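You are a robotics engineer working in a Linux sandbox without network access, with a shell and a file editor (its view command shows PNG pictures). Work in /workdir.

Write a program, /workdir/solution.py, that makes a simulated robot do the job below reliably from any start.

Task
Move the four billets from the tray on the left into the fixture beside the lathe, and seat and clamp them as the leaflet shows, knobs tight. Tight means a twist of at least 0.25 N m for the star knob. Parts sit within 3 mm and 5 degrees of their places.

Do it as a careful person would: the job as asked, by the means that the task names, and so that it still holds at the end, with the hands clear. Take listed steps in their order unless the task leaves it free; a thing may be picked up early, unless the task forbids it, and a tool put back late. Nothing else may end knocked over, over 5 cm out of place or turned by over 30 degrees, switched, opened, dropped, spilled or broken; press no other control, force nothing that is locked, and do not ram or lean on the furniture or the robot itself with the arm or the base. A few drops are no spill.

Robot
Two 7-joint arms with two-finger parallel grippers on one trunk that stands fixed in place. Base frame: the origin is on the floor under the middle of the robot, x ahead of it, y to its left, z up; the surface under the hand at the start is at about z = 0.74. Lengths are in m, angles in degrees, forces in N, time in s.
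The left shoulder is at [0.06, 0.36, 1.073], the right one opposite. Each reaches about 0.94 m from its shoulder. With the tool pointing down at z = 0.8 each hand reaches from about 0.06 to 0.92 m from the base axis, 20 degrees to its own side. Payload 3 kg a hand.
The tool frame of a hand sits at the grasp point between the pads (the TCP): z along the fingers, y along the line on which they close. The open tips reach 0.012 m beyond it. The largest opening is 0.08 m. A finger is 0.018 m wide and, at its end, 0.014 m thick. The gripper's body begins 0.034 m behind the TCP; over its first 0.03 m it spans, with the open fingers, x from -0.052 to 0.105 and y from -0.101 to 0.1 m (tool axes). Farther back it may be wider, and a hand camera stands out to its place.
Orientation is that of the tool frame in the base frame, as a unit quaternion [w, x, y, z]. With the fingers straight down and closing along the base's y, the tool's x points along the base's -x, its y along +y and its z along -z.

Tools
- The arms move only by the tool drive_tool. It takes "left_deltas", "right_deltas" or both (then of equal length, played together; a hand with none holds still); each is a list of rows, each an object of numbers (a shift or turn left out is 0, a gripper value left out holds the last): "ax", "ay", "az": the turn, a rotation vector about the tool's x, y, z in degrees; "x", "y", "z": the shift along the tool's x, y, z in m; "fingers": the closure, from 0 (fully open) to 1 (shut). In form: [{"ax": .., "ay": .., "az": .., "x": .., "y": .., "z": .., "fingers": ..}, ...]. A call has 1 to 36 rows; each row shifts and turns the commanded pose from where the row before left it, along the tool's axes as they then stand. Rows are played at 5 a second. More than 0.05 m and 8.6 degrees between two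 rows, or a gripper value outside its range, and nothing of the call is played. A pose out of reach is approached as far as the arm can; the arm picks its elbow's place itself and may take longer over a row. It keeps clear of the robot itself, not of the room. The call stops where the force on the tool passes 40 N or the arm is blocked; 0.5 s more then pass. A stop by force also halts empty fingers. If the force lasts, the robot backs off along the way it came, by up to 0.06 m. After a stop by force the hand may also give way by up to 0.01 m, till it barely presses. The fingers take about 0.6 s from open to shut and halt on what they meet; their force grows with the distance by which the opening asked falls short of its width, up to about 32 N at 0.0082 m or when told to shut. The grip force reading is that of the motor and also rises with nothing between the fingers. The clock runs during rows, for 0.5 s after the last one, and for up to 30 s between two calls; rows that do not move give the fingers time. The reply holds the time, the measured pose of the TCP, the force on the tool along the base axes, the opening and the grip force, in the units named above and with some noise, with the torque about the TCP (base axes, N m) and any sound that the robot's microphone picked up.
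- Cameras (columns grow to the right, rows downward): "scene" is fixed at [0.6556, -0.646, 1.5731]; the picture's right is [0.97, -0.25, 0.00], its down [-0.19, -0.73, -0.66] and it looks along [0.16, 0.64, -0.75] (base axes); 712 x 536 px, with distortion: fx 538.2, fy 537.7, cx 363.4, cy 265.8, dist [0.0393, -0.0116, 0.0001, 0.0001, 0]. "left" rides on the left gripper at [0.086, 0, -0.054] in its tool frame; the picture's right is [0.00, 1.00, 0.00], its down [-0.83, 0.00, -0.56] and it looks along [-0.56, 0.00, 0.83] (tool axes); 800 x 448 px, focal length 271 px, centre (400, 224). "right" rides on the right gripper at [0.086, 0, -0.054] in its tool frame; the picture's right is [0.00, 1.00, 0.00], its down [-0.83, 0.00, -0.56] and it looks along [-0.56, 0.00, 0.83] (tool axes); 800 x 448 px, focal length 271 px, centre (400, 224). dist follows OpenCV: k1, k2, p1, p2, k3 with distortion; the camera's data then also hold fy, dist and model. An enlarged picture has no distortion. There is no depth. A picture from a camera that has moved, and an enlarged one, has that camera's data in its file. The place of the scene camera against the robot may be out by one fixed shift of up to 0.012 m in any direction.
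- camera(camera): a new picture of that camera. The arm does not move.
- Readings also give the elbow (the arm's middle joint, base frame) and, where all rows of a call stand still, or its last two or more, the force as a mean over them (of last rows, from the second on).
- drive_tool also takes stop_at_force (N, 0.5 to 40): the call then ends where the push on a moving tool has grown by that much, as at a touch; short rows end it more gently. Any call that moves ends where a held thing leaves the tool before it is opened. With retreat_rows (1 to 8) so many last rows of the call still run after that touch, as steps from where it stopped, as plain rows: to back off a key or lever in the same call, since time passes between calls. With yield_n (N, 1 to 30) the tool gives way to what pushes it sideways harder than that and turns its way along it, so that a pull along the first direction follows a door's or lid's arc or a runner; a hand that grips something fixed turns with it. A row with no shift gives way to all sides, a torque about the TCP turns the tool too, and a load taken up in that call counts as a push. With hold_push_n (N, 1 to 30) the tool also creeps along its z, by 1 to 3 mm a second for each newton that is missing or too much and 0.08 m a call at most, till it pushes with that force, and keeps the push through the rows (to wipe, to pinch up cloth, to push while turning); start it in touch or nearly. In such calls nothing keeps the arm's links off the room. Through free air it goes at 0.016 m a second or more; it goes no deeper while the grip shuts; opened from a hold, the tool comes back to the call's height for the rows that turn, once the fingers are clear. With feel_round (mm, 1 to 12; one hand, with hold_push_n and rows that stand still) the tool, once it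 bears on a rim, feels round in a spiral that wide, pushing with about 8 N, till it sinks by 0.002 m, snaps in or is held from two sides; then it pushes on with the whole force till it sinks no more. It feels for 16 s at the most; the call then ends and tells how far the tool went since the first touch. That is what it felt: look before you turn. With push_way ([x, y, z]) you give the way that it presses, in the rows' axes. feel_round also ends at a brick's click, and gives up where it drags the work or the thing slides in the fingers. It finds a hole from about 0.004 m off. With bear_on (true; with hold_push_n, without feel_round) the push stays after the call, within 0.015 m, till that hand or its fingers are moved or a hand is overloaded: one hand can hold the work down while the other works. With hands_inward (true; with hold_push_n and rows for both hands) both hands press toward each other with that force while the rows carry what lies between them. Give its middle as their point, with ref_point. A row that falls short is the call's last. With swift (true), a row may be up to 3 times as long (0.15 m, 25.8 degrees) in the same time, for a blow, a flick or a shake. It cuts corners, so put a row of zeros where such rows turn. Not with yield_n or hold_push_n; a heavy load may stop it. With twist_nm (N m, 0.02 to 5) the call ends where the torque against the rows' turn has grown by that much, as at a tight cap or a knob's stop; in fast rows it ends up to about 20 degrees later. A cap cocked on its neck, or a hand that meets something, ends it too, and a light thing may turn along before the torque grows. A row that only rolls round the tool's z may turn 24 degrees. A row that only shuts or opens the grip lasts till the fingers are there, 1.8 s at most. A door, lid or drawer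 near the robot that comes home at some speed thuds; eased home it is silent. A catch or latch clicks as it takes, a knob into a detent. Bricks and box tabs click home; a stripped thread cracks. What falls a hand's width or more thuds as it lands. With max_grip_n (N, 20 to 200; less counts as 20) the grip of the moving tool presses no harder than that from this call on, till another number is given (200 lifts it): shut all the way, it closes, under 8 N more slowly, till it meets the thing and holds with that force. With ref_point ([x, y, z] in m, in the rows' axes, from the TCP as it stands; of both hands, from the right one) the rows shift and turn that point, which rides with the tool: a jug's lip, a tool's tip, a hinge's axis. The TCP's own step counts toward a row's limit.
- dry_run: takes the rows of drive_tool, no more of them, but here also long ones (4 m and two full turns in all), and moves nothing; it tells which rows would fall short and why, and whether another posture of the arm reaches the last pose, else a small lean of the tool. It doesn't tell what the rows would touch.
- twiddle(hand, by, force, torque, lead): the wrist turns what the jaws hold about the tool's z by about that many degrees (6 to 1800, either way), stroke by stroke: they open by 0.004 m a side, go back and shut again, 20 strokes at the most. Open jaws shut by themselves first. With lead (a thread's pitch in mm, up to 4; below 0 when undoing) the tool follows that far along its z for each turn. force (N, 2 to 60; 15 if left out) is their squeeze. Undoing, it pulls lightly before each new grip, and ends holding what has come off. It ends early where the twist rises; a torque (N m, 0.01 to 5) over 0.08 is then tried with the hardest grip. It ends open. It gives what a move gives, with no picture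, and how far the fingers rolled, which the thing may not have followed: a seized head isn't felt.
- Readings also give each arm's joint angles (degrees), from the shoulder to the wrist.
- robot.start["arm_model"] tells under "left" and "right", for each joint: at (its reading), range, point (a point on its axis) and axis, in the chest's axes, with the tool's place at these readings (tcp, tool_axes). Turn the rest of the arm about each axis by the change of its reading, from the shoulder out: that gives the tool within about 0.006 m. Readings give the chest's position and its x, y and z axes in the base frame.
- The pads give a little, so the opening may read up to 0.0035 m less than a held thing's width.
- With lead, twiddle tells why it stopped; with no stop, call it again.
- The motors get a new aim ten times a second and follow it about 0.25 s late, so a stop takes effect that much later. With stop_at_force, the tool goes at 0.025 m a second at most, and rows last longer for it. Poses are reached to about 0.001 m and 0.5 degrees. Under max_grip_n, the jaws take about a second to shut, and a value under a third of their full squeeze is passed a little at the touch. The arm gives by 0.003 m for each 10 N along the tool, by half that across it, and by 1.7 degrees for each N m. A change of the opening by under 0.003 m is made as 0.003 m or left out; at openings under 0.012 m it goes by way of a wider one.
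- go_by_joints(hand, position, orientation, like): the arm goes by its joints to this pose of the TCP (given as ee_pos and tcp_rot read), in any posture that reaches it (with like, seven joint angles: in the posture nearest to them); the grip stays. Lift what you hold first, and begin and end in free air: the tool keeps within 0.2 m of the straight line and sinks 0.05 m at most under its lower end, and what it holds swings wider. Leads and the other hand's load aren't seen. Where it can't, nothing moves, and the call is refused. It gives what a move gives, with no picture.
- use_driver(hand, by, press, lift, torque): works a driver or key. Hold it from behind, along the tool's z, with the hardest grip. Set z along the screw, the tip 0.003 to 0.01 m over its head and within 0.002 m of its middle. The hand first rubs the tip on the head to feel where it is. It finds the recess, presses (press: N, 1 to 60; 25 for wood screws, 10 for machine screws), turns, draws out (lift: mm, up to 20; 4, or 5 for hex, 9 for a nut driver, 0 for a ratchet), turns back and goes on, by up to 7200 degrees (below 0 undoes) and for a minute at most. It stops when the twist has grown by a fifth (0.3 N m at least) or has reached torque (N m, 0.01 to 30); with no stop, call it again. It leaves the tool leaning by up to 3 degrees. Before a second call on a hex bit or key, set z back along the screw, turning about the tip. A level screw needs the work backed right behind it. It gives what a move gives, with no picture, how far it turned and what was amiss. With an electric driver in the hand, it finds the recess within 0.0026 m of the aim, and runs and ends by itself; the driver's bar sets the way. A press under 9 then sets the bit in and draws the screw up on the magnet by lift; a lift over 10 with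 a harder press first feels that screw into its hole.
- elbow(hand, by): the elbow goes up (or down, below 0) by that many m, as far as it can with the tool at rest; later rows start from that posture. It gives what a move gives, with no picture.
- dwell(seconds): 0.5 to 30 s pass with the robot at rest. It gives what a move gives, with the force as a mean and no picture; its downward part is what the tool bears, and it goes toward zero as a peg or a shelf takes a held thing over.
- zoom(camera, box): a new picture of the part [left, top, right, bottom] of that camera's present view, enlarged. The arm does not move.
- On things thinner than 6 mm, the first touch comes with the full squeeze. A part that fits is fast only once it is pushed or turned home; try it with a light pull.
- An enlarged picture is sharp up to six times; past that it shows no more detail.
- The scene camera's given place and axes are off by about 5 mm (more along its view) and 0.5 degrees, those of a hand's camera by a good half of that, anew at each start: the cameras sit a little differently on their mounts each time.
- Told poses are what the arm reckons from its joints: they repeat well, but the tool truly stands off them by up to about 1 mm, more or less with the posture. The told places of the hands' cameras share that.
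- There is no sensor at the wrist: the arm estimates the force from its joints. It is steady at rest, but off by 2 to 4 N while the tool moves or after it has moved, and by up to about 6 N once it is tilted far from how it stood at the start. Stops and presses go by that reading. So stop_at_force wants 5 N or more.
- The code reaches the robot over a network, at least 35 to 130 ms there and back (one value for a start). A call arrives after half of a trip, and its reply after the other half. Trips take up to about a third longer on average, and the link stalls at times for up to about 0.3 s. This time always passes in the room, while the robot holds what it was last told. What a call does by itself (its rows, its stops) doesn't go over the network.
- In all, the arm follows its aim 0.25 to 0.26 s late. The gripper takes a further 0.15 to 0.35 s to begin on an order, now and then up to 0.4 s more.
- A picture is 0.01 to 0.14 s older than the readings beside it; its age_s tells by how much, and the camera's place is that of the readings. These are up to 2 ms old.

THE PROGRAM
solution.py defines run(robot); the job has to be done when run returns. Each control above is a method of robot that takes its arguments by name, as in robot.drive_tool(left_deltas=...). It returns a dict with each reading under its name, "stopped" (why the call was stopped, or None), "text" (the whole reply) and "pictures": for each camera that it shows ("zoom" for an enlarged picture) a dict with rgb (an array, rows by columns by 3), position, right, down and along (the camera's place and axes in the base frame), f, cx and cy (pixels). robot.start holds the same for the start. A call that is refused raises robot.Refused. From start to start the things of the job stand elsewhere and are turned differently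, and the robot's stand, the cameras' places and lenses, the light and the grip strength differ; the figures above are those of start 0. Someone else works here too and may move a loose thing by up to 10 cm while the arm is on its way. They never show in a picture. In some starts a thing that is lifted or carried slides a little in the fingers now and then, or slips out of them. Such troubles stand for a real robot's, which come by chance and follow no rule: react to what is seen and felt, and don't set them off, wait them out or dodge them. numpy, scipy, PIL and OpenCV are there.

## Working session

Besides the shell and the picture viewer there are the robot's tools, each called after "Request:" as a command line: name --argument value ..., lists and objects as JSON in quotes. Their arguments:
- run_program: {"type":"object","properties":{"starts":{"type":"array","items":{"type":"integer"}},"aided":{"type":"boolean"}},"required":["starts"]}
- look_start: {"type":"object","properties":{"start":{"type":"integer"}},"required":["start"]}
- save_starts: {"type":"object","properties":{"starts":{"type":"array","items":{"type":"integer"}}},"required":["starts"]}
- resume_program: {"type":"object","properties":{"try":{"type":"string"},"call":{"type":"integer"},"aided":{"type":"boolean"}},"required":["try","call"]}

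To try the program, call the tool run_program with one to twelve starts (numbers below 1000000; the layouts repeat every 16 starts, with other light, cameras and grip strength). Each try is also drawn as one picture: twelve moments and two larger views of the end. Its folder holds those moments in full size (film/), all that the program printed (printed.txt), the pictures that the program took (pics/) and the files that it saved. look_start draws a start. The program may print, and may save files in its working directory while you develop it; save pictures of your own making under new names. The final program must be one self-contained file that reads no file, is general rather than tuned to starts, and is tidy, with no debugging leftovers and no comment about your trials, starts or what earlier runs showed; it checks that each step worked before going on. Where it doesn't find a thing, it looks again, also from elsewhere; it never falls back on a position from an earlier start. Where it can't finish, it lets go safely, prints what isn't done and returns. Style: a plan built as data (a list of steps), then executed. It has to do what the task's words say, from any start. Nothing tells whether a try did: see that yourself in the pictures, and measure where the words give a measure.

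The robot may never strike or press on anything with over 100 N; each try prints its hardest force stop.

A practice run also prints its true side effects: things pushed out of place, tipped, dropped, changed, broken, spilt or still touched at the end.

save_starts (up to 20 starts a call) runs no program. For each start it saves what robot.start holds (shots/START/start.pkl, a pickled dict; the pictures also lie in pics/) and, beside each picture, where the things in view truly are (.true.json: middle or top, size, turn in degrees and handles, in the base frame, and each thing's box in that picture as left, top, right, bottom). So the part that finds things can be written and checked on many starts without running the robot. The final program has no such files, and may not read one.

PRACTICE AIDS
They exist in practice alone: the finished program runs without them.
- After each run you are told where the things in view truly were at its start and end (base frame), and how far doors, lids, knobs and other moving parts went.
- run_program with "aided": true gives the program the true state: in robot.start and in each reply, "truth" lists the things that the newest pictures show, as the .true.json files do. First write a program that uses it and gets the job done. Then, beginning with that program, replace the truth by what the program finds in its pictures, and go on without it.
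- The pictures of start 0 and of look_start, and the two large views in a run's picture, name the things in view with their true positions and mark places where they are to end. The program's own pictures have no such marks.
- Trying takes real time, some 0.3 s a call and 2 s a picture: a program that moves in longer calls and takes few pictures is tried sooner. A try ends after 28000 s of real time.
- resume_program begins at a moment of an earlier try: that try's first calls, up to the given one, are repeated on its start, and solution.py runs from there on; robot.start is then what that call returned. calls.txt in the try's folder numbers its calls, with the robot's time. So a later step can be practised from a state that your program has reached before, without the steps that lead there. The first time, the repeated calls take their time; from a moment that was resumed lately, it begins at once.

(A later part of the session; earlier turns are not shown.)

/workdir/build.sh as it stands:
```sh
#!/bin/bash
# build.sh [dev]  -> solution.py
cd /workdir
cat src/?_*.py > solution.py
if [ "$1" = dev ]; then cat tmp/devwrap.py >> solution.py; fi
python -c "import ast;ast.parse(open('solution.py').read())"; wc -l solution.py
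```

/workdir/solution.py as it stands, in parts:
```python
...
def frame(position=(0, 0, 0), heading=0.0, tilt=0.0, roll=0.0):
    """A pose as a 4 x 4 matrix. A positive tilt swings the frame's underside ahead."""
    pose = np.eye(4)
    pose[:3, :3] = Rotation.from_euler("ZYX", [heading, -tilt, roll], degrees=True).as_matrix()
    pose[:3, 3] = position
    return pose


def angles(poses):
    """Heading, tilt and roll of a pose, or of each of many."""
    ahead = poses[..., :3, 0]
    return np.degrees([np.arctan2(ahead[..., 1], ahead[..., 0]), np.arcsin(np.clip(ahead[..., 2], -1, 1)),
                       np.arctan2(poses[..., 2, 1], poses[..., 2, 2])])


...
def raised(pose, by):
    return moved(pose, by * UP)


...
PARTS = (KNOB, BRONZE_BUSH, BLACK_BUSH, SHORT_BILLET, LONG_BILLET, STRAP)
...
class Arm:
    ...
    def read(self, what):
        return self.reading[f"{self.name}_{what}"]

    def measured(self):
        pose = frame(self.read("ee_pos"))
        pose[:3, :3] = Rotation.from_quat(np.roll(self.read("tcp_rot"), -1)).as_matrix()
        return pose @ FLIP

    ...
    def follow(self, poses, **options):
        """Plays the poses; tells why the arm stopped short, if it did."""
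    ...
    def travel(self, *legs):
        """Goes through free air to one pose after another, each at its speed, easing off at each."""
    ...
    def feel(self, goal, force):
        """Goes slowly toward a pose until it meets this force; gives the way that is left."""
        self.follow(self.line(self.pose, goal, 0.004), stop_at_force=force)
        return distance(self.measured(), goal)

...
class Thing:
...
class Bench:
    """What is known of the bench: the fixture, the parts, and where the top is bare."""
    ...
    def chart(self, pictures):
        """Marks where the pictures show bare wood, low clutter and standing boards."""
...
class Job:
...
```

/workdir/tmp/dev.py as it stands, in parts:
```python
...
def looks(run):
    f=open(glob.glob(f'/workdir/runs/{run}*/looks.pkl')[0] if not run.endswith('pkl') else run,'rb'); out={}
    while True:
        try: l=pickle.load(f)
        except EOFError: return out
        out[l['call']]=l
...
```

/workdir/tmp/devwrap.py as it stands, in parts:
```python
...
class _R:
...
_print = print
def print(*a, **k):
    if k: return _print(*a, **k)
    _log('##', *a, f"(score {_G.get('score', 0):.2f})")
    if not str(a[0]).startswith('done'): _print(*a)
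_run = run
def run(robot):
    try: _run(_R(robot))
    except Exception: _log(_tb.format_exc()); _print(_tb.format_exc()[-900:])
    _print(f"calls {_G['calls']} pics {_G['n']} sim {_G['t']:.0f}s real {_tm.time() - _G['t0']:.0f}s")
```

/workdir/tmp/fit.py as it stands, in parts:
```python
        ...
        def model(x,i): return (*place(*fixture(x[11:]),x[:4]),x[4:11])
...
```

View /workdir/runs/023_start48/film.png

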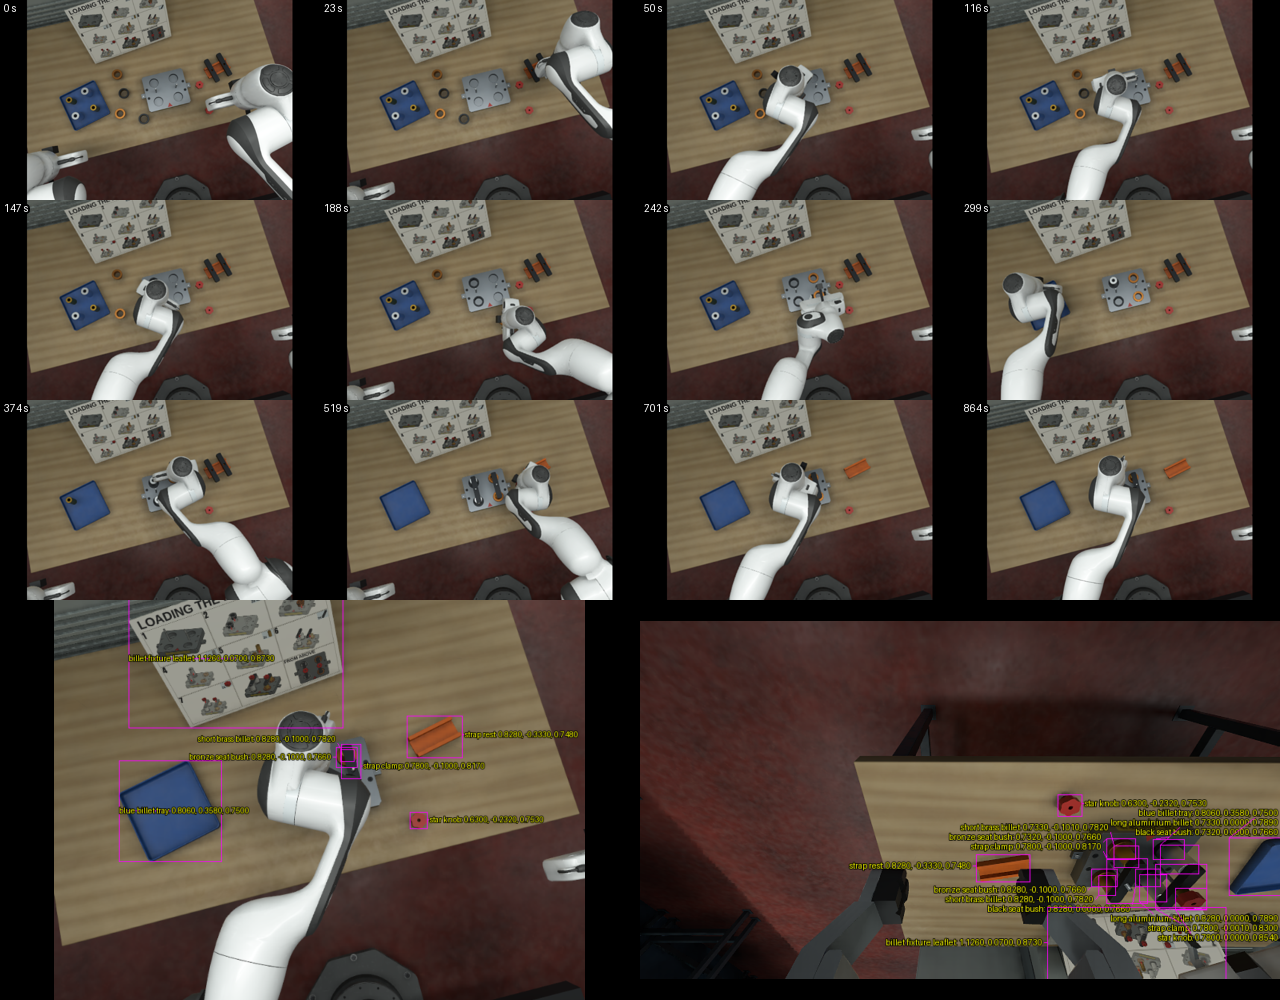

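```bash
cd /workdir; for s in 52 55 60; do echo == $s; grep -A40 "done: seat the left star knob" runs/023_start$s/trace.txt | grep -v "stop twiddle the twist" | cut -c1-150; done; grep -B1 -A3 "^33[3-6]" runs/023_start48/calls.txt | cut -c1-300 | head -20
```

```text
== 52
[398 675s 670r] ## done: seat the left star knob (score 0.89)
[401 681s 674r]   feel 10 left [-0.3 -0.4 -0. ] F [1.3 0.5 0.3]
[402 686s 683r]    stop twiddle the force on the tool passed its limit at 40 N (the readings are from after the stop); the commanded pose is now the m
[402 686s 683r]   twiddle 720 0.45 False [780.4  -0.6 868.2] [-29.9   0.9   0.1] 
[404 746s 748r]   twiddle 720 0.45 False [782.9   0.9 867.9] [28.7  1.4  0.2] 
[406 805s 811r]   twiddle 720 0.45 False [778.   -0.8 865.8] [28.6  1.8 -0.1] 
[408 864s 869r]   twiddle 720 0.45 False [780.1  -0.2 862.3] [28.5  1.3 -0.1] 
[410 879s 886r]   twiddle 720 0.45 True [781.3  -0.7 862.4] [-5.4  1.4  0.4] 
[412 894s 902r]   twiddle 720 0.45 True [781.3  -0.7 862.5] [-7.9  1.7  0.1] 
[414 895s 904r]   on 0.87 [780.4  -0.4 866.9] [51.2  0.1  0.4] err [ 0.3 -0.4 -0.6] ttilt 0
[414 895s 904r]   is_at True [-0.6  0.1  1. ] [51.3  0.1  0.4]
[414 895s 904r] ## done: tighten the left star knob (score 0.87)
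[414 895s 904r] MOVE right star knob final 0.8 w38 lean 0>0 pick [ 657.8 -213.5  762. ] [82.7  0.   0. ] sl 182 put [ 780.8 -100.5  854.4] [59.9  0.  
[417 902s 908r]   on 0.86 [ 658.4 -212.8  766.2] [111.5   0.    0. ] err [ 0.4  0.2 -0.3] ttilt 0
[419 906s 909r]   feel 10 left [-0.2  0.1 -0.5] F [0.8 0.9 1. ]
[420 908s 911r]   took True 0.0373 34.0
[422 913s 917r]   hold 0.83 loc [0.3 0.3 0.4] shift [ 0.5 -0.6  0.5] turn [-0.1 -0.   0. ] err [ 1.2  0.1 -0.9] ttilt 1
[429 919s 923r]   ease True probes 0 left [-0.3  0.3  0.5] cmd [0. 0. 0.]
[432 922s 926r]   on 0.85 [ 780.8 -100.5  861.2] [89.1 -0.1  0.1] err [ 0.8 -0.5 -0.3] ttilt 0
[432 922s 926r]   is_at True [-0.   0.   0.8] [89.2 -0.1  0.1]
[432 922s 926r] ## done: seat the right star knob (score 0.85)
[435 928s 928r]   feel 10 left [ 0.2 -0.8 -0.1] F [-1.2  0.1  0.2]
[436 984s 975r]   twiddle 720 0.45 False [ 780.  -100.2  851.7] [59.3  0.1  0.1] 
[438 1041s 1027r]   twiddle 720 0.45 False [ 780.1 -100.5  848.9] [58.3 -0.3  0.2] 
[440 1100s 1085r]   twiddle 720 0.45 False [ 779.9 -100.7  846. ] [58.3  0.  -0.2] 
[442 1115s 1105r]   twiddle 720 0.45 True [ 780.5 -100.1  846.8] [30.5 -0.3  0.2] 
[444 1129s 1122r]   twiddle 720 0.45 True [781.  -99.9 846.6] [29.2 -0.1  0.1] 
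[446 1131s 1123r]   on 0.81 [ 780.6 -100.3  854. ] [-1.2 -0.3 -0.2] err [ 0.5 -0.3 -0.5] ttilt 0
[446 1131s 1123r]   is_at True [-0.2  0.3  1.1] [-1.  -0.3 -0.2]
[446 1131s 1123r] ## done: tighten the right star knob (score 0.81)
== 55
[326 549s 558r] ## done: seat the left star knob (score 0.90)
[330 563s 564r]   feel 10 left [-1.2 -0.3  0.9] F [ 2.  -0.3  1.1]
[331 610s 605r]   twiddle 720 0.45 False [780.7   0.4 870.9] [149.7  -1.8  -0. ] 
[333 662s 647r]   twiddle 720 0.45 False [778.9   1.1 872. ] [150.3  -1.5   0.4] 
[335 715s 700r]   twiddle 720 0.45 False [780.2   0.4 871.3] [149.4  -1.3   0.1] 
[337 734s 724r]   twiddle 720 0.45 True [780.    0.7 871.1] [-56.    1.2   0.1] 
[339 748s 744r]   twiddle 720 0.45 True [780.    0.9 870.9] [-60.4   1.6  -0. ] 
[341 750s 746r]   on 0.81 [780.2   1.2 867.5] [-1.  -0.5  0.1] err [0.1 1.2 0. ] ttilt 0
[341 750s 746r]   is_at True [0.  0.6 1.1] [-1.1 -0.5  0.1]
[341 750s 746r] ## done: tighten the left star knob (score 0.81)
[341 750s 746r] MOVE right star knob final 0.8 w38 lean 0>0 pick [ 751.5 -284.8  760.8] [22.2  0.   0. ] sl 103 put [ 781.4 -100.1  856.7] [60.2  0.  
[345 763s 756r]   on 0.88 [ 752.  -284.6  768.4] [52.1  0.   0. ] err [ 1.  -0.6  1.9] ttilt 0
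[347 767s 758r]   feel 10 left [-0.4  0.7 -0.4] F [-0.9 -0.3 -1. ]
[348 768s 759r]   took True 0.0374 26.3
[350 773s 768r]   hold 0.87 loc [0.1 0.1 0.1] shift [ 0.2 -0.8  0.1] turn [0.1 0.  0. ] err [0.8 0.  1.1] ttilt 0
[357 780s 777r]   ease True probes 0 left [-0.5  0.3  0.6] cmd [0. 0. 0.]
[360 783s 781r]   on 0.88 [ 781.2 -100.3  863.9] [90.8  0.1  0.1] err [ 1.1 -0.3  2.4] ttilt 0
[360 783s 781r]   is_at True [-0.2 -0.2  1.2] [90.6  0.1  0.1]
[360 783s 781r] ## done: seat the right star knob (score 0.88)
[363 789s 784r]   feel 10 left [-0.5 -0.8 -0.3] F [-1.  -0.9  0.8]
[364 845s 835r]   twiddle 720 0.45 False [780.5 -99.3 854.9] [60.7 -0.4  0.6] 
[366 902s 881r]   twiddle 720 0.45 False [ 780.2 -100.7  852.8] [60.5  0.3  0.8] 
[368 960s 938r]   twiddle 720 0.45 False [780.5 -99.7 849.6] [59.8 -0.1  0.3] 
[370 975s 954r]   twiddle 720 0.45 True [781.3 -99.4 850.4] [31.3 -0.  -0.1] 
[372 989s 969r]   twiddle 720 0.45 True [781.  -99.6 850.3] [30.9  0.   0. ] 
[374 991s 971r]   on 0.84 [ 780.7 -100.6  856.4] [ 0.2 -0.  -0.4] err [ 0.7 -0.7  1.9] ttilt 0
[374 991s 971r]   is_at True [-0.7 -0.4  1.2] [-0.  -0.  -0.4]
[374 991s 971r] ## done: tighten the right star knob (score 0.84)
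== 60
[342 557s 616r] ## done: seat the left star knob (score 0.89)
[345 563s 619r]   feel 10 left [-0.   0.4 -0.6] F [-1.7  1.8  2.4]
[346 621s 671r]   twiddle 720 0.45 False [780.8  -0.5 868. ] [28.1  1.9 -0.7] 
[348 679s 730r]   twiddle 720 0.45 False [779.2  -1.1 865.5] [28.6  2.  -0.5] 
[350 699s 759r]    stop twiddle the force on the tool passed its limit at 48 N (the readings are from after the stop); the commanded pose is now the m
[350 699s 759r]   twiddle 720 0.45 False [779.9   0.1 863.8] [-80.3   0.2   0.1] 
[352 709s 781r]    stop twiddle the force on the tool passed its limit at 49 N (the readings are from after the stop); the commanded pose is now the m
[352 709s 781r]   twiddle 720 0.45 False [780.2  -0.3 863.9] [-80.    0.1   0.6] 
[354 744s 831r]    stop twiddle the force on the tool passed its limit at 43 N (the readings are from after the stop); the commanded pose is now the m
[354 744s 831r]   twiddle 720 0.45 False [780.1  -0.5 863.3] [-80.3   0.    0.5] 
[356 777s 867r]   twiddle 720 0.45 True [780.   -1.  862.9] [58.2  1.3 -0.5] 
[358 792s 882r]   twiddle 120 0.38 True [779.8  -1.2 862.5] [50.6  1.6 -0. ] 
[360 794s 884r]   on 0.89 [780.4  -1.6 868. ] [-8.1 -1.1 -0. ] err [ 0.1 -1.5  0.5] ttilt 0
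[360 794s 884r]   is_at True [-0.  -0.3  1.2] [-8.  -1.1 -0. ]
[360 794s 884r] ## done: tighten the left star knob (score 0.89)
[360 794s 884r] MOVE right star knob final 0.81 w38 lean 0>0 pick [ 627.3 -174.1  760. ] [79.1  0.   0. ] sl 199 put [ 780.2 -101.3  855.3] [59.9  0. 
[363 799s 888r]   on 0.85 [ 627.2 -174.8  767.3] [108.6   0.    0. ] err [ 0.2 -0.8  0.8] ttilt 0
[365 803s 890r]   feel 10 left [-0.3  0.3  0.5] F [-0.4  1.   1.7]
[366 805s 892r]   took True 0.0371 42.0
[368 810s 898r]   hold 0.80 loc [0. 0. 0.] shift [ 0.2 -0.2 -4.7] turn [0. 0. 0.] err [ 0.5 -0.3  0.4] ttilt 0
[374 816s 903r]   ease True probes 0 left [-0.1  0.5  1.1] cmd [0. 0. 0.]
[377 819s 906r]   on 0.87 [ 780.1 -101.4  862.5] [89.6  0.   0.1] err [ 0.1 -1.4  1. ] ttilt 0
[377 819s 906r]   is_at True [-0.1 -0.1  1.2] [89.8  0.   0.1]
[377 819s 906r] ## done: seat the right star knob (score 0.87)
[380 824s 908r]   feel 10 left [-0.7  0.5 -0.6] F [-0.6  0.1  3.1]
[381 881s 953r]   twiddle 720 0.45 False [ 779.7 -101.1  853. ] [59.1  1.2  0.3] 
[383 938s 1005r]   twiddle 720 0.45 False [ 780.4 -100.7  850.8] [58.9 -0.8 -0.2] 
[385 995s 1061r]   twiddle 720 0.45 False [ 780.4 -100.6  848.3] [58.8 -0.6 -0.1] 
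[387 1011s 1082r]   twiddle 720 0.45 True [ 779.7 -100.8  847.6] [25.8  0.1  0.2] 
[389 1025s 1099r]   twiddle 720 0.45 True [ 779.3 -100.8  847.6] [21.1 -0.1  0. ] 
[391 1027s 1101r]   on 0.80 [ 780.  -101.1  854.9] [49.8 -0.5 -0.2] err [-0.  -1.2  0.4] ttilt 0
[391 1027s 1101r]   is_at True [-0.2  0.2  1.1] [50.  -0.5 -0.2]
[391 1027s 1101r] ## done: tighten the right star knob (score 0.80)
332 539.0 s drive_tool
333 544.1 s drive_tool
334 546.0 s drive_tool
335 552.4 s twiddle
336 557.0 s drive_tool
337 601.1 s twiddle
338 606.7 s drive_tool
339 612.7 s twiddle
```

```bash
cd /workdir; grep -A32 "done: seat the near right bronze" runs/023_start52/trace.txt | cut -c1-200; echo; grep -A22 "done: seat the far right short" runs/023_start59/trace.txt | cut -c1-200
```

```text
[132 242s 277r] ## done: seat the near right bronze seat bush (score 0.86)
[132 242s 277r] MOVE left long aluminium billet final 0.5 w36 lean 0>0 pick [711.4 399.4 810.4] [-15.  22.   0.] sl 212 put [828.7   0.  819.6] [-15.  22.   0.] sl 22
[135 249s 284r]   on 0.75 [711.  399.4 820. ] [-15.  -0.   0.] err [0.  0.4 1.5] ttilt 0
[137 253s 286r]   feel 10 left [2.3 0.7 1.9] F [0.7 1.3 1.6]
[137 253s 286r] ## seat the far left long aluminium billet: the hand met something on its way to the long aluminium billet (score 0.75)
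[143 266s 296r] stock True missing []
[143 266s 296r]       star knob [ 657.8 -213.5  768. ] [52.7  0.   0. ]
[143 266s 296r]       star knob [ 621.  -346.8  766. ] [7.7 0.  0. ]
[143 266s 296r]       short brass billet [660.  330.2 805.3] [0. 0. 0.]
[143 266s 296r]       short brass billet [780.8 348.3 804.9] [0. 0. 0.]
[143 266s 296r]       long aluminium billet [729.3 278.8 817.9] [0. 0. 0.]
[143 266s 296r]       long aluminium billet [711.  399.4 820. ] [-15.  -0.   0.]
[143 266s 296r]       strap clamp [ 854.6 -326.7  771. ] [143.4   0.    0. ]
[143 266s 296r]       strap clamp [ 813.  -382.6  768.9] [143.2   0.    0. ]
[143 266s 296r] MOVE left long aluminium billet final 0.5 w36 lean 0>0 pick [729.3 278.8 809.9] [-15.  22.   0.] sl 193 put [828.7   0.  819.6] [-15.  22.   0.] sl 22
[146 272s 302r]   on 0.69 [729.2 279.1 820. ] [-15.  -0.   0.] err [0.2 0.1 1.5] ttilt 0
[148 276s 304r]   feel 10 left [2.3 0.2 2.9] F [0.6 1.6 2.6]
[148 276s 304r] ## seat the far left long aluminium billet: the hand met something on its way to the long aluminium billet (score 0.69)
[154 290s 316r] stock True missing []
[154 290s 316r]       star knob [ 657.8 -213.5  768. ] [52.7  0.   0. ]
[154 290s 316r]       star knob [ 621.  -346.8  766. ] [7.7 0.  0. ]
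[154 290s 316r]       short brass billet [660.  330.2 805.3] [0. 0. 0.]
[154 290s 316r]       short brass billet [780.8 348.3 804.9] [0. 0. 0.]
[154 290s 316r]       long aluminium billet [729.2 279.1 820. ] [-15.  -0.   0.]
[154 290s 316r]       long aluminium billet [711.  399.4 820. ] [-15.  -0.   0.]
[154 290s 316r]       strap clamp [ 854.6 -326.7  771. ] [143.4   0.    0. ]
[154 290s 316r]       strap clamp [ 813.  -382.6  768.9] [143.2   0.    0. ]
[154 290s 316r] MOVE left long aluminium billet final 0.49 w36 lean 0>0 pick [711.  399.4 812. ] [-90.  22.  -0.] sl 142 put [828.7   0.  819.6] [-15.  22.   0.] sl 22
[157 296s 321r]   on 0.83 [711.5 399.7 820.1] [-90.  -0.  -0.] err [0.5 0.7 1.6] ttilt 0
[159 300s 324r]   feel 10 left [ 4.  -0.8  3.9] F [1.  2.3 2.6]
[159 300s 324r] ## seat the far left long aluminium billet: the hand met something on its way to the long aluminium billet (score 0.83)
[165 318s 339r] stock True missing []
[165 318s 339r]       star knob [ 657.8 -213.5  768. ] [52.7  0.   0. ]

[217 398s 446r] ## done: seat the far right short brass billet (score 0.76)
[217 398s 446r] MOVE left short brass billet final 0.68 w30 lean 0>0 pick [736.  403.7 798.3] [-15.  12.   0.] sl 161 put [732.2 -99.6 805.5] [-59.9  12.    0. ] sl 25
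[221 411s 454r]   on 0.80 [736.4 403.2 805.7] [-15.   0.   0.] err [ 0.4  0.2 -0.3] ttilt 0
[223 415s 456r]   feel 10 left [ 1.9 -1.7  3.2] F [-1.3 -0.3  1.1]
[223 415s 456r] ## seat the near right short brass billet: the hand met something on its way to the short brass billet (score 0.80)
[229 429s 466r] stock True missing []
[229 429s 466r]       star knob [ 607.9 -269.2  765.8] [27.1  0.   0. ]
[229 429s 466r]       star knob [ 693.  -404.6  766.4] [22.3  0.   0. ]
[229 429s 466r]       short brass billet [736.4 403.2 805.7] [-15.   0.   0.]
[229 429s 466r]       strap clamp [ 812.7 -401.3  770.3] [-0.9  0.   0. ]
[229 429s 466r]       strap clamp [ 813.9 -331.4  770.2] [-0.9  0.   0. ]
[229 429s 466r] MOVE left short brass billet final 0.67 w30 lean 0>0 pick [736.4 403.2 797.7] [-90.  12.   0.] sl 121 put [732.2 -99.6 805.5] [-59.9  12.    0. ] sl 25
[232 435s 470r]   on 0.85 [735.8 402.9 805.6] [-90.   0.   0.] err [-0.2 -0.1 -0.4] ttilt 0
[234 439s 472r]   feel 10 left [ 1.5 -2.8  3.3] F [-0.1  0.5 -1.1]
[234 439s 472r] ## seat the near right short brass billet: the hand met something on its way to the short brass billet (score 0.85)
[240 455s 480r] stock True missing []
[240 455s 480r]       star knob [ 607.9 -269.2  765.8] [27.1  0.   0. ]
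[240 455s 480r]       star knob [ 693.  -404.6  766.4] [22.3  0.   0. ]
[240 455s 480r]       short brass billet [735.8 402.9 805.6] [-90.   0.   0.]
[240 455s 480r]       strap clamp [ 812.7 -401.3  770.3] [-0.9  0.   0. ]
[240 455s 480r]       strap clamp [ 813.9 -331.4  770.2] [-0.9  0.   0. ]
[240 455s 481r] MOVE left short brass billet final 0.64 w30 lean 0>0 pick [735.8 402.9 797.6] [30. 12. -0.] sl 160 put [732.2 -99.6 805.5] [-59.9  12.    0. ] sl 25
[243 461s 484r]   on 0.81 [736.8 403.8 805.7] [30.  0. -0.] err [ 0.8  0.8 -0.3] ttilt 0
```

```bash
cd /workdir; sed -n 215,228p runs/023_start59/calls.txt; grep -n "feel" runs/023_start*/trace.txt | awk -F'left' '{print $2}' | sed 's/F.*//' | tr -d '[]' | awk '{d=sqrt($1*$1+$2*$2+$3*$3); printf "%.1f ", d}'; echo; python - <<'EOF'
import pickle
st=pickle.load(open('/workdir/shots/0/start.pkl','rb'))
import numpy as np
np.set_printoptions(suppress=True,precision=3,linewidth=200)
for k,v in st['arm_model']['left'].items(): print(k,np.array(v))
EOF
ls tmp
```

```text
215 395.9 s drive_tool
216 398.0 s drive_tool
217 398.1 s camera
218 399.8 s drive_tool
219 406.1 s drive_tool
220 411.3 s drive_tool
221 411.4 s camera
222 413.2 s drive_tool
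223 415.2 s drive_tool
224 416.6 s drive_tool
225 422.5 s drive_tool
226 424.9 s drive_tool
227 425.1 s camera
228 428.8 s drive_tool
1.5 0.2 0.6 0.3 2.8 0.6 0.7 1.4 0.8 2.2 1.6 0.5 0.9 1.2 2.0 1.8 1.8 1.9 1.9 0.3 0.7 1.9 1.1 0.7 0.6 1.7 1.0 1.0 0.6 1.0 0.8 0.8 0.3 0.3 0.6 0.4 1.0 1.0 0.8 0.9 3.1 3.7 5.6 4.3 5.0 6.7 0.3 2.2 0.8 1.6 1.4 0.8 0.5 1.8 0.5 0.5 0.8 1.5 0.8 2.0 0.9 1.7 0.2 1.1 1.2 2.3 0.9 1.3 1.3 1.5 0.9 1.0 0.7 0.9 1.2 1.4 1.0 1.3 0.9 0.7 4.1 4.6 4.7 5.3 6.2 7.4 6.3 7.1 6.5 1.4 1.0 1.0 1.3 1.1 1.2 0.3 2.3 0.6 1.3 0.5 1.4 0.7 0.7 1.0 
at [  8.64  -0.71   3.59 113.27   0.01  67.42  12.21]
range [[-164.  164.]
 [ -99.   99.]
 [-164.  164.]
 [   6.  174.]
 [-164.  164.]
 [ -33.  179.]
 [-209.  119.]]
point [[0.06  0.36  0.   ]
 [0.06  0.36  0.   ]
 [0.056 0.361 0.316]
 [0.137 0.343 0.317]
 [0.514 0.261 0.246]
 [0.514 0.261 0.246]
 [0.6   0.243 0.139]]
axis [[ 0.     0.    -1.   ]
 [ 0.15   0.989  0.   ]
 [ 0.012 -0.002 -1.   ]
 [ 0.212  0.977  0.001]
 [-0.903  0.195  0.384]
 [ 0.212  0.977  0.001]
 [-0.    -0.001  1.   ]]
slides [False False False False False False False]
tcp [0.6   0.243 0.039]
tool_axes [[-1.     0.    -0.   ]
 [ 0.     1.     0.001]
 [ 0.     0.001 -1.   ]]
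a.png
b.png
base0.py
cal0.pkl
chart32.pkl
chart32.png
chart33.pkl
chart33.png
chart35.pkl
chart35.png
chart38.pkl
chart38.png
chart41.pkl
chart41.png
chart44.pkl
chart44.png
dev.py
devwrap.py
ed.py
exp1.py
exp10.py
exp11.py
exp2.py
exp3.py
exp4.py
exp5.py
exp6.py
exp7.py
exp8.py
exp9.py
exp_base.py
fit.py
fit2.py
h.py
kin.py
m0.png
m1.png
m16.pkl
m2.png
m3.png
mounts.pkl
o.png
old_c_arm.py
ortho.py
t1.py
t10.py
t11.py
t12.py
t2.py
t3.py
t4.py
t5.py
t6.py
t7.py
t8.py
t9.py
v1.py
v2.py
v3.py
```

```bash
cd /workdir; cat tmp/exp11.py | cut -c1-220 | head -60; cat tmp/kin.py | head -60; ls runs/023_start59
```

```text
np.set_printoptions(suppress=True, linewidth=200, precision=1)
def run(robot):
    import pickle
    robot.start.setdefault('arm_model', pickle.loads(MODEL))
    L=Arm(robot,'left'); R=Arm(robot,'right')
    print(L.pose[:3,3]*1000,angles(L.pose))
    # right camera looks from the side
    tgt=np.array([.79,0,.83])
    pose=frame((0,0,0),80,28); pose[:3,3]=tgt-apply(pose,CAMERA+0.26*SIGHT)
    print(pose[:3,3],R.slack(pose),R.twist(pose))
    R.travel([raised(pose,.1),pose],.15)
    put=frame((.8285,-.0012,.7868),-15.2,18)
    for h in (22,14,12,10,8,6,4,2,0):
        L.travel([raised(put,h/1000)],.02)
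        L.reading=robot.dwell(seconds=1)
        print(h,(L.measured()[:3,3]-raised(put,h/1000)[:3,3])*1000,angles(L.measured()),L.read('contact_force'),L.read('moment'),L.read('joint angles'))
        if h in (14,8,0): robot.zoom(camera='right',box=[280,150,520,330]); robot.camera(camera='left')
import pickle, numpy as np
from scipy.spatial.transform import Rotation as Rot
from scipy.optimize import least_squares
d=pickle.load(open('/workdir/shots/0/start.pkl','rb'))
def fk(m,q,all=False):
    R=np.eye(3); t=np.zeros(3); pts=[]
    for a,p,dq in zip(m['axis'],m['point'],np.radians(np.array(q)-m['at'])):
        a=np.array(a)/np.linalg.norm(a); p=np.array(p)
        pts.append(R@p+t+[0,0,1.073])
        Ri=Rot.from_rotvec(a*dq).as_matrix()
        t=t+R@(p-Ri@p); R=R@Ri
    P=R@np.array(m['tcp'])+t+[0,0,1.073]
    T=R@np.array(m['tool_axes']).T
    return (P,T,pts) if all else (P,T)
def ik(m,P,T,q0=None):
    lo,hi=np.array(m['range']).T
    q0=np.array(m['at']) if q0 is None else q0
    def f(q):
        p,t=fk(m,q)
        return np.r_[(p-P)*1000,np.degrees(Rot.from_matrix(t@T.T).as_rotvec())*3,1e-4*(q-q0)]
    r=least_squares(f,q0,bounds=(lo,hi))
    return r.x,np.linalg.norm(r.fun[:3]),np.linalg.norm(r.fun[3:6])/3
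DOWN=np.diag([-1.,1,-1])
def pose(yaw,tilt,az=None):
    az=yaw if az is None else az
    ax=np.array([np.sin(np.radians(az)),-np.cos(np.radians(az)),0])
    return Rot.from_rotvec(ax*np.radians(tilt)).as_matrix()@Rot.from_euler('z',yaw,degrees=True).as_matrix()@DOWN
if __name__=='__main__':
    m=d['arm_model']['left']
    for z in (0.755,0.78,0.8,0.83,0.86,0.9,0.95,1.0):
        out=[]
        for tilt in (0,5,10,15,20,25,30,35,40,50,60):
            T=pose(0,tilt)
            q,e,a=ik(m,np.array([1.0,0.36,z]),T)
            lo,hi=0.7,1.0
            for _ in range(10):
                mid=(lo+hi)/2
                q,e,a=ik(m,np.array([0.06+mid,0.36,z]),T)
                if e<0.1: lo=mid
                else: hi=mid
            out.append(f'{tilt}:{lo:.3f}')
        print(z,*out)
calls.txt
chart.pkl
film
film.png
looks.pkl
pics
printed.txt
solution.py
trace.txt
```

```bash
cd /workdir; cat > tmp/mkres.py <<'EOF'
# mkres.py RUN CALL [expfile] -> solution.py that resumes with the job's state as of the last picture before CALL
import sys,pickle,base64,subprocess,zlib,glob
run,call=sys.argv[1],int(sys.argv[2])
f=open(f'/workdir/runs/{run}/looks.pkl','rb'); last={}; things=None; ln=None
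while True:
    try: l=pickle.load(f)
    except EOFError: break
    if l['call']<=call: last[l['hand']]=l; ln=l
lay=int(run.split('start')[1].split('_')[0])%16
mf=glob.glob(f'/workdir/runs/{run}/model.pkl')
st=pickle.load(open(mf[0] if mf else f'/workdir/shots/{lay}/start.pkl','rb'))
state=dict(model=st['arm_model'],arms={h:(l['mount'],l['balance'],l['fixture']) for h,l in last.items()},things=ln['things'],chart=pickle.load(open(f'/workdir/runs/{run}/chart.pkl','rb')))
subprocess.run(['/workdir/build.sh','dev'])
s=open('/workdir/solution.py').read()
s+=f'''
import base64 as _b, zlib as _z
_ST=_pk.loads(_z.decompress(_b.b64decode({base64.b64encode(zlib.compress(pickle.dumps(state)))!r})))
PN={{p.name:p for p in PARTS}}
def _restore(job):
    for a in job.arms: a.mount,a.balance,a.fixture=_ST['arms'][a.name]
    b=job.bench=Bench(job.arms[1].fixture)
    b.things=[Thing(PN[n],p,s) for n,p,s in _ST['things']]
    _,b.seen,b.bare,b.pale,b.clutter,b.boards=_ST['chart']
def experiment(job): pass
def _prep(job):
    _restore(job); experiment(job)
Job.prepare=_prep
_run2=run
def run(robot):
    robot.start.setdefault('arm_model',_ST['model'])
    _run2(robot)
class Enough(BaseException): pass
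'''
if len(sys.argv)>3: s+=open(sys.argv[3]).read()
open('/workdir/solution.py','w').write(s)
EOF
python - <<'EOF'
s=open('/workdir/tmp/devwrap.py').read()
s=s.replace("    try: _run(_R(robot))\n","    _pk.dump(dict(arm_model=robot.start['arm_model']), open('model.pkl', 'wb'))\n    try: _run(_R(robot))\n    except SystemExit: pass\n")
open('/workdir/tmp/devwrap.py','w').write(s)
EOF
cat > tmp/e1.py <<'EOF'
def experiment(job):
    L=job.arms[1]
    def rep(tag,goal):
        m=L.measured()
        _print(tag,(m[:3,3]-goal[:3,3])*1000,angles(m)-angles(goal),'q',np.array(L.read('joint angles')),'F',np.array(L.read('contact_force')),'t',L.reading['time'])
    grasp=frame((.736,.4037,.798),-15,12)
    rep('start',raised(grasp,.05))
    L.pose=raised(grasp,.05)
    L.travel((raised(grasp,.025),.05)); rep('25',L.pose)
    L.feel(grasp,10); rep('feel',grasp); _print(L.reading['text'][:400])
    L.reading=job.robot.dwell(seconds=1); rep('dwell',grasp)
    L.follow([grasp]); rep('again',grasp)
    L.follow([grasp]); rep('again',grasp)
    L.travel((raised(grasp,.025),.05)); rep('25',L.pose)
    L.travel((grasp,.025)); rep('plain',L.pose)
    L.travel((raised(grasp,.025),.05)); rep('25',L.pose)
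    L.feel(grasp,10); rep('feel',grasp)
    raise SystemExit
EOF
python tmp/mkres.py 023_start59 221 tmp/e1.py
```

```text
1314 solution.py
```

Request:
resume_program --try "023_start59" --call 220

```text
start 59: the program ran to its end; ended at 426 s after 9 calls; force stops 0; side effects: none; picture: runs/024_start59/film.png
truly, at the start (base frame, m): black seat bush middle [0.701, 0.158, 0.754], turned -74.0 degrees; long aluminium billet middle [0.652, 0.383, 0.781], turned -77.0 degrees; black seat bush middle [0.826, 0.129, 0.754], turned -79.0 degrees; long aluminium billet middle [0.756, 0.319, 0.781], turned -77.0 degrees; strap clamp middle [0.813, -0.331, 0.759], turned -91.0 degrees; bronze seat bush middle [0.601, 0.029, 0.754], turned -87.0 degrees; short brass billet middle [0.672, 0.3, 0.775], turned -77.0 degrees; bronze seat bush middle [0.903, 0.095, 0.754], turned -94.0 degrees; short brass billet middle [0.736, 0.403, 0.775], turned -77.0 degrees; strap clamp middle [0.812, -0.401, 0.759], turned -91.0 degrees; star knob middle [0.608, -0.27, 0.753], turned -78.0 degrees; star knob middle [0.692, -0.404, 0.753], turned -83.0 degrees; blue billet tray middle [0.704, 0.351, 0.75], turned -77.0 degrees; strap rest middle [0.813, -0.366, 0.748], turned -91.0 degrees
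truly, at the end (base frame, m): black seat bush middle [0.829, 0.0, 0.766], turned -104.0 degrees; long aluminium billet middle [0.829, 0.0, 0.789], turned -76.0 degrees; black seat bush middle [0.733, 0.0, 0.766], turned -124.0 degrees; long aluminium billet middle [0.733, 0.0, 0.789], turned -47.0 degrees; strap clamp middle [0.813, -0.331, 0.759], turned -91.0 degrees; bronze seat bush middle [0.828, -0.1, 0.766], turned 169.0 degrees; short brass billet middle [0.829, -0.1, 0.782], turned -167.0 degrees; bronze seat bush middle [0.732, -0.1, 0.766], turned -94.0 degrees; short brass billet middle [0.736, 0.403, 0.775], turned -77.0 degrees; strap clamp middle [0.812, -0.401, 0.759], turned -91.0 degrees; star knob middle [0.608, -0.27, 0.753], turned -78.0 degrees; star knob middle [0.692, -0.404, 0.753], turned -83.0 degrees; blue billet tray middle [0.704, 0.351, 0.75], turned -77.0 degrees
start [ 1.6 -1.7  3.6] [-0.2 -0.2  0.4] q [-24.5  37.1  21.3 106.1 -17.6  28.7  -8.8] F [-0.9 -0.9  0.5] t 411.3
25 [ 1.2 -2.1  3. ] [-0.2 -0.2  0.4] q [-23.4  40.   19.9 105.5 -18.6  26.4  -8.2] F [-1.1 -0.9  1.3] t 412.9
feel [ 1.7 -1.4  3.6] [-0.2 -0.2  0.4] q [-22.3  42.8  18.5 104.5 -19.4  24.4  -7.8] F [-0.9 -0.6  1.3] t 415.0
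time: 415.0
left_ee_pos: [0.7377, 0.4023, 0.8016]
left_tcp_rot: [0.102, 0.131, 0.986, -0.01]
left_contact_force: [-0.9, -0.6, 1.3]
left_moment: [-0.01, -0.1, 0.07]
left_grip_width: 0.0438
left_grasp_force: 0.2
left_joint angles: [-22.3, 42.8, 18.5, 104.5, -19.4, 24.4, -7.8]
left_elbow: [0.3219, 0.439, 1.252]
right_ee_pos: [0.4787, -0.4393, 1.0428]
right_tcp_rot: [0.002, 0.002, 1.0, 0.002]
right_co
dwell [ 1.5 -1.2  3.4] [-0.2 -0.2  0.4] q [-22.3  42.9  18.5 104.6 -19.4  24.3  -7.8] F [-1.  -0.5  1. ] t 416.6
again [ 1.6 -1.3  3.4] [-0.2 -0.2  0.4] q [-22.3  42.9  18.5 104.6 -19.4  24.3  -7.8] F [-1.  -0.9  1.3] t 417.4
again [ 1.6 -1.2  3.4] [-0.2 -0.2  0.4] q [-22.3  42.9  18.5 104.6 -19.4  24.3  -7.8] F [-1.1 -0.7  1.2] t 418.3
25 [ 1.3 -2.   3.3] [-0.2 -0.2  0.3] q [-23.2  39.9  19.7 105.5 -18.3  26.4  -8.4] F [ 0.  -1.1  0.5] t 419.9
plain [ 2.  -1.8  3.4] [-0.2 -0.2  0.4] q [-23.3  43.2  19.6 104.4 -21.1  24.6  -6.7] F [-0.9 -0.8  1.3] t 422.1
25 [ 1.8 -1.1  3.3] [-0.2 -0.2  0.4] q [-24.4  40.2  20.9 105.4 -19.9  26.6  -7.5] F [-1.5 -0.8  0. ] t 423.8
feel [ 1.8 -1.4  2.9] [-0.2 -0.2  0.4] q [-23.2  43.2  19.4 104.4 -20.8  24.6  -6.9] F [-1.6 -2.   0.3] t 425.8
calls 9 pics 0 sim 426s real 299s
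```

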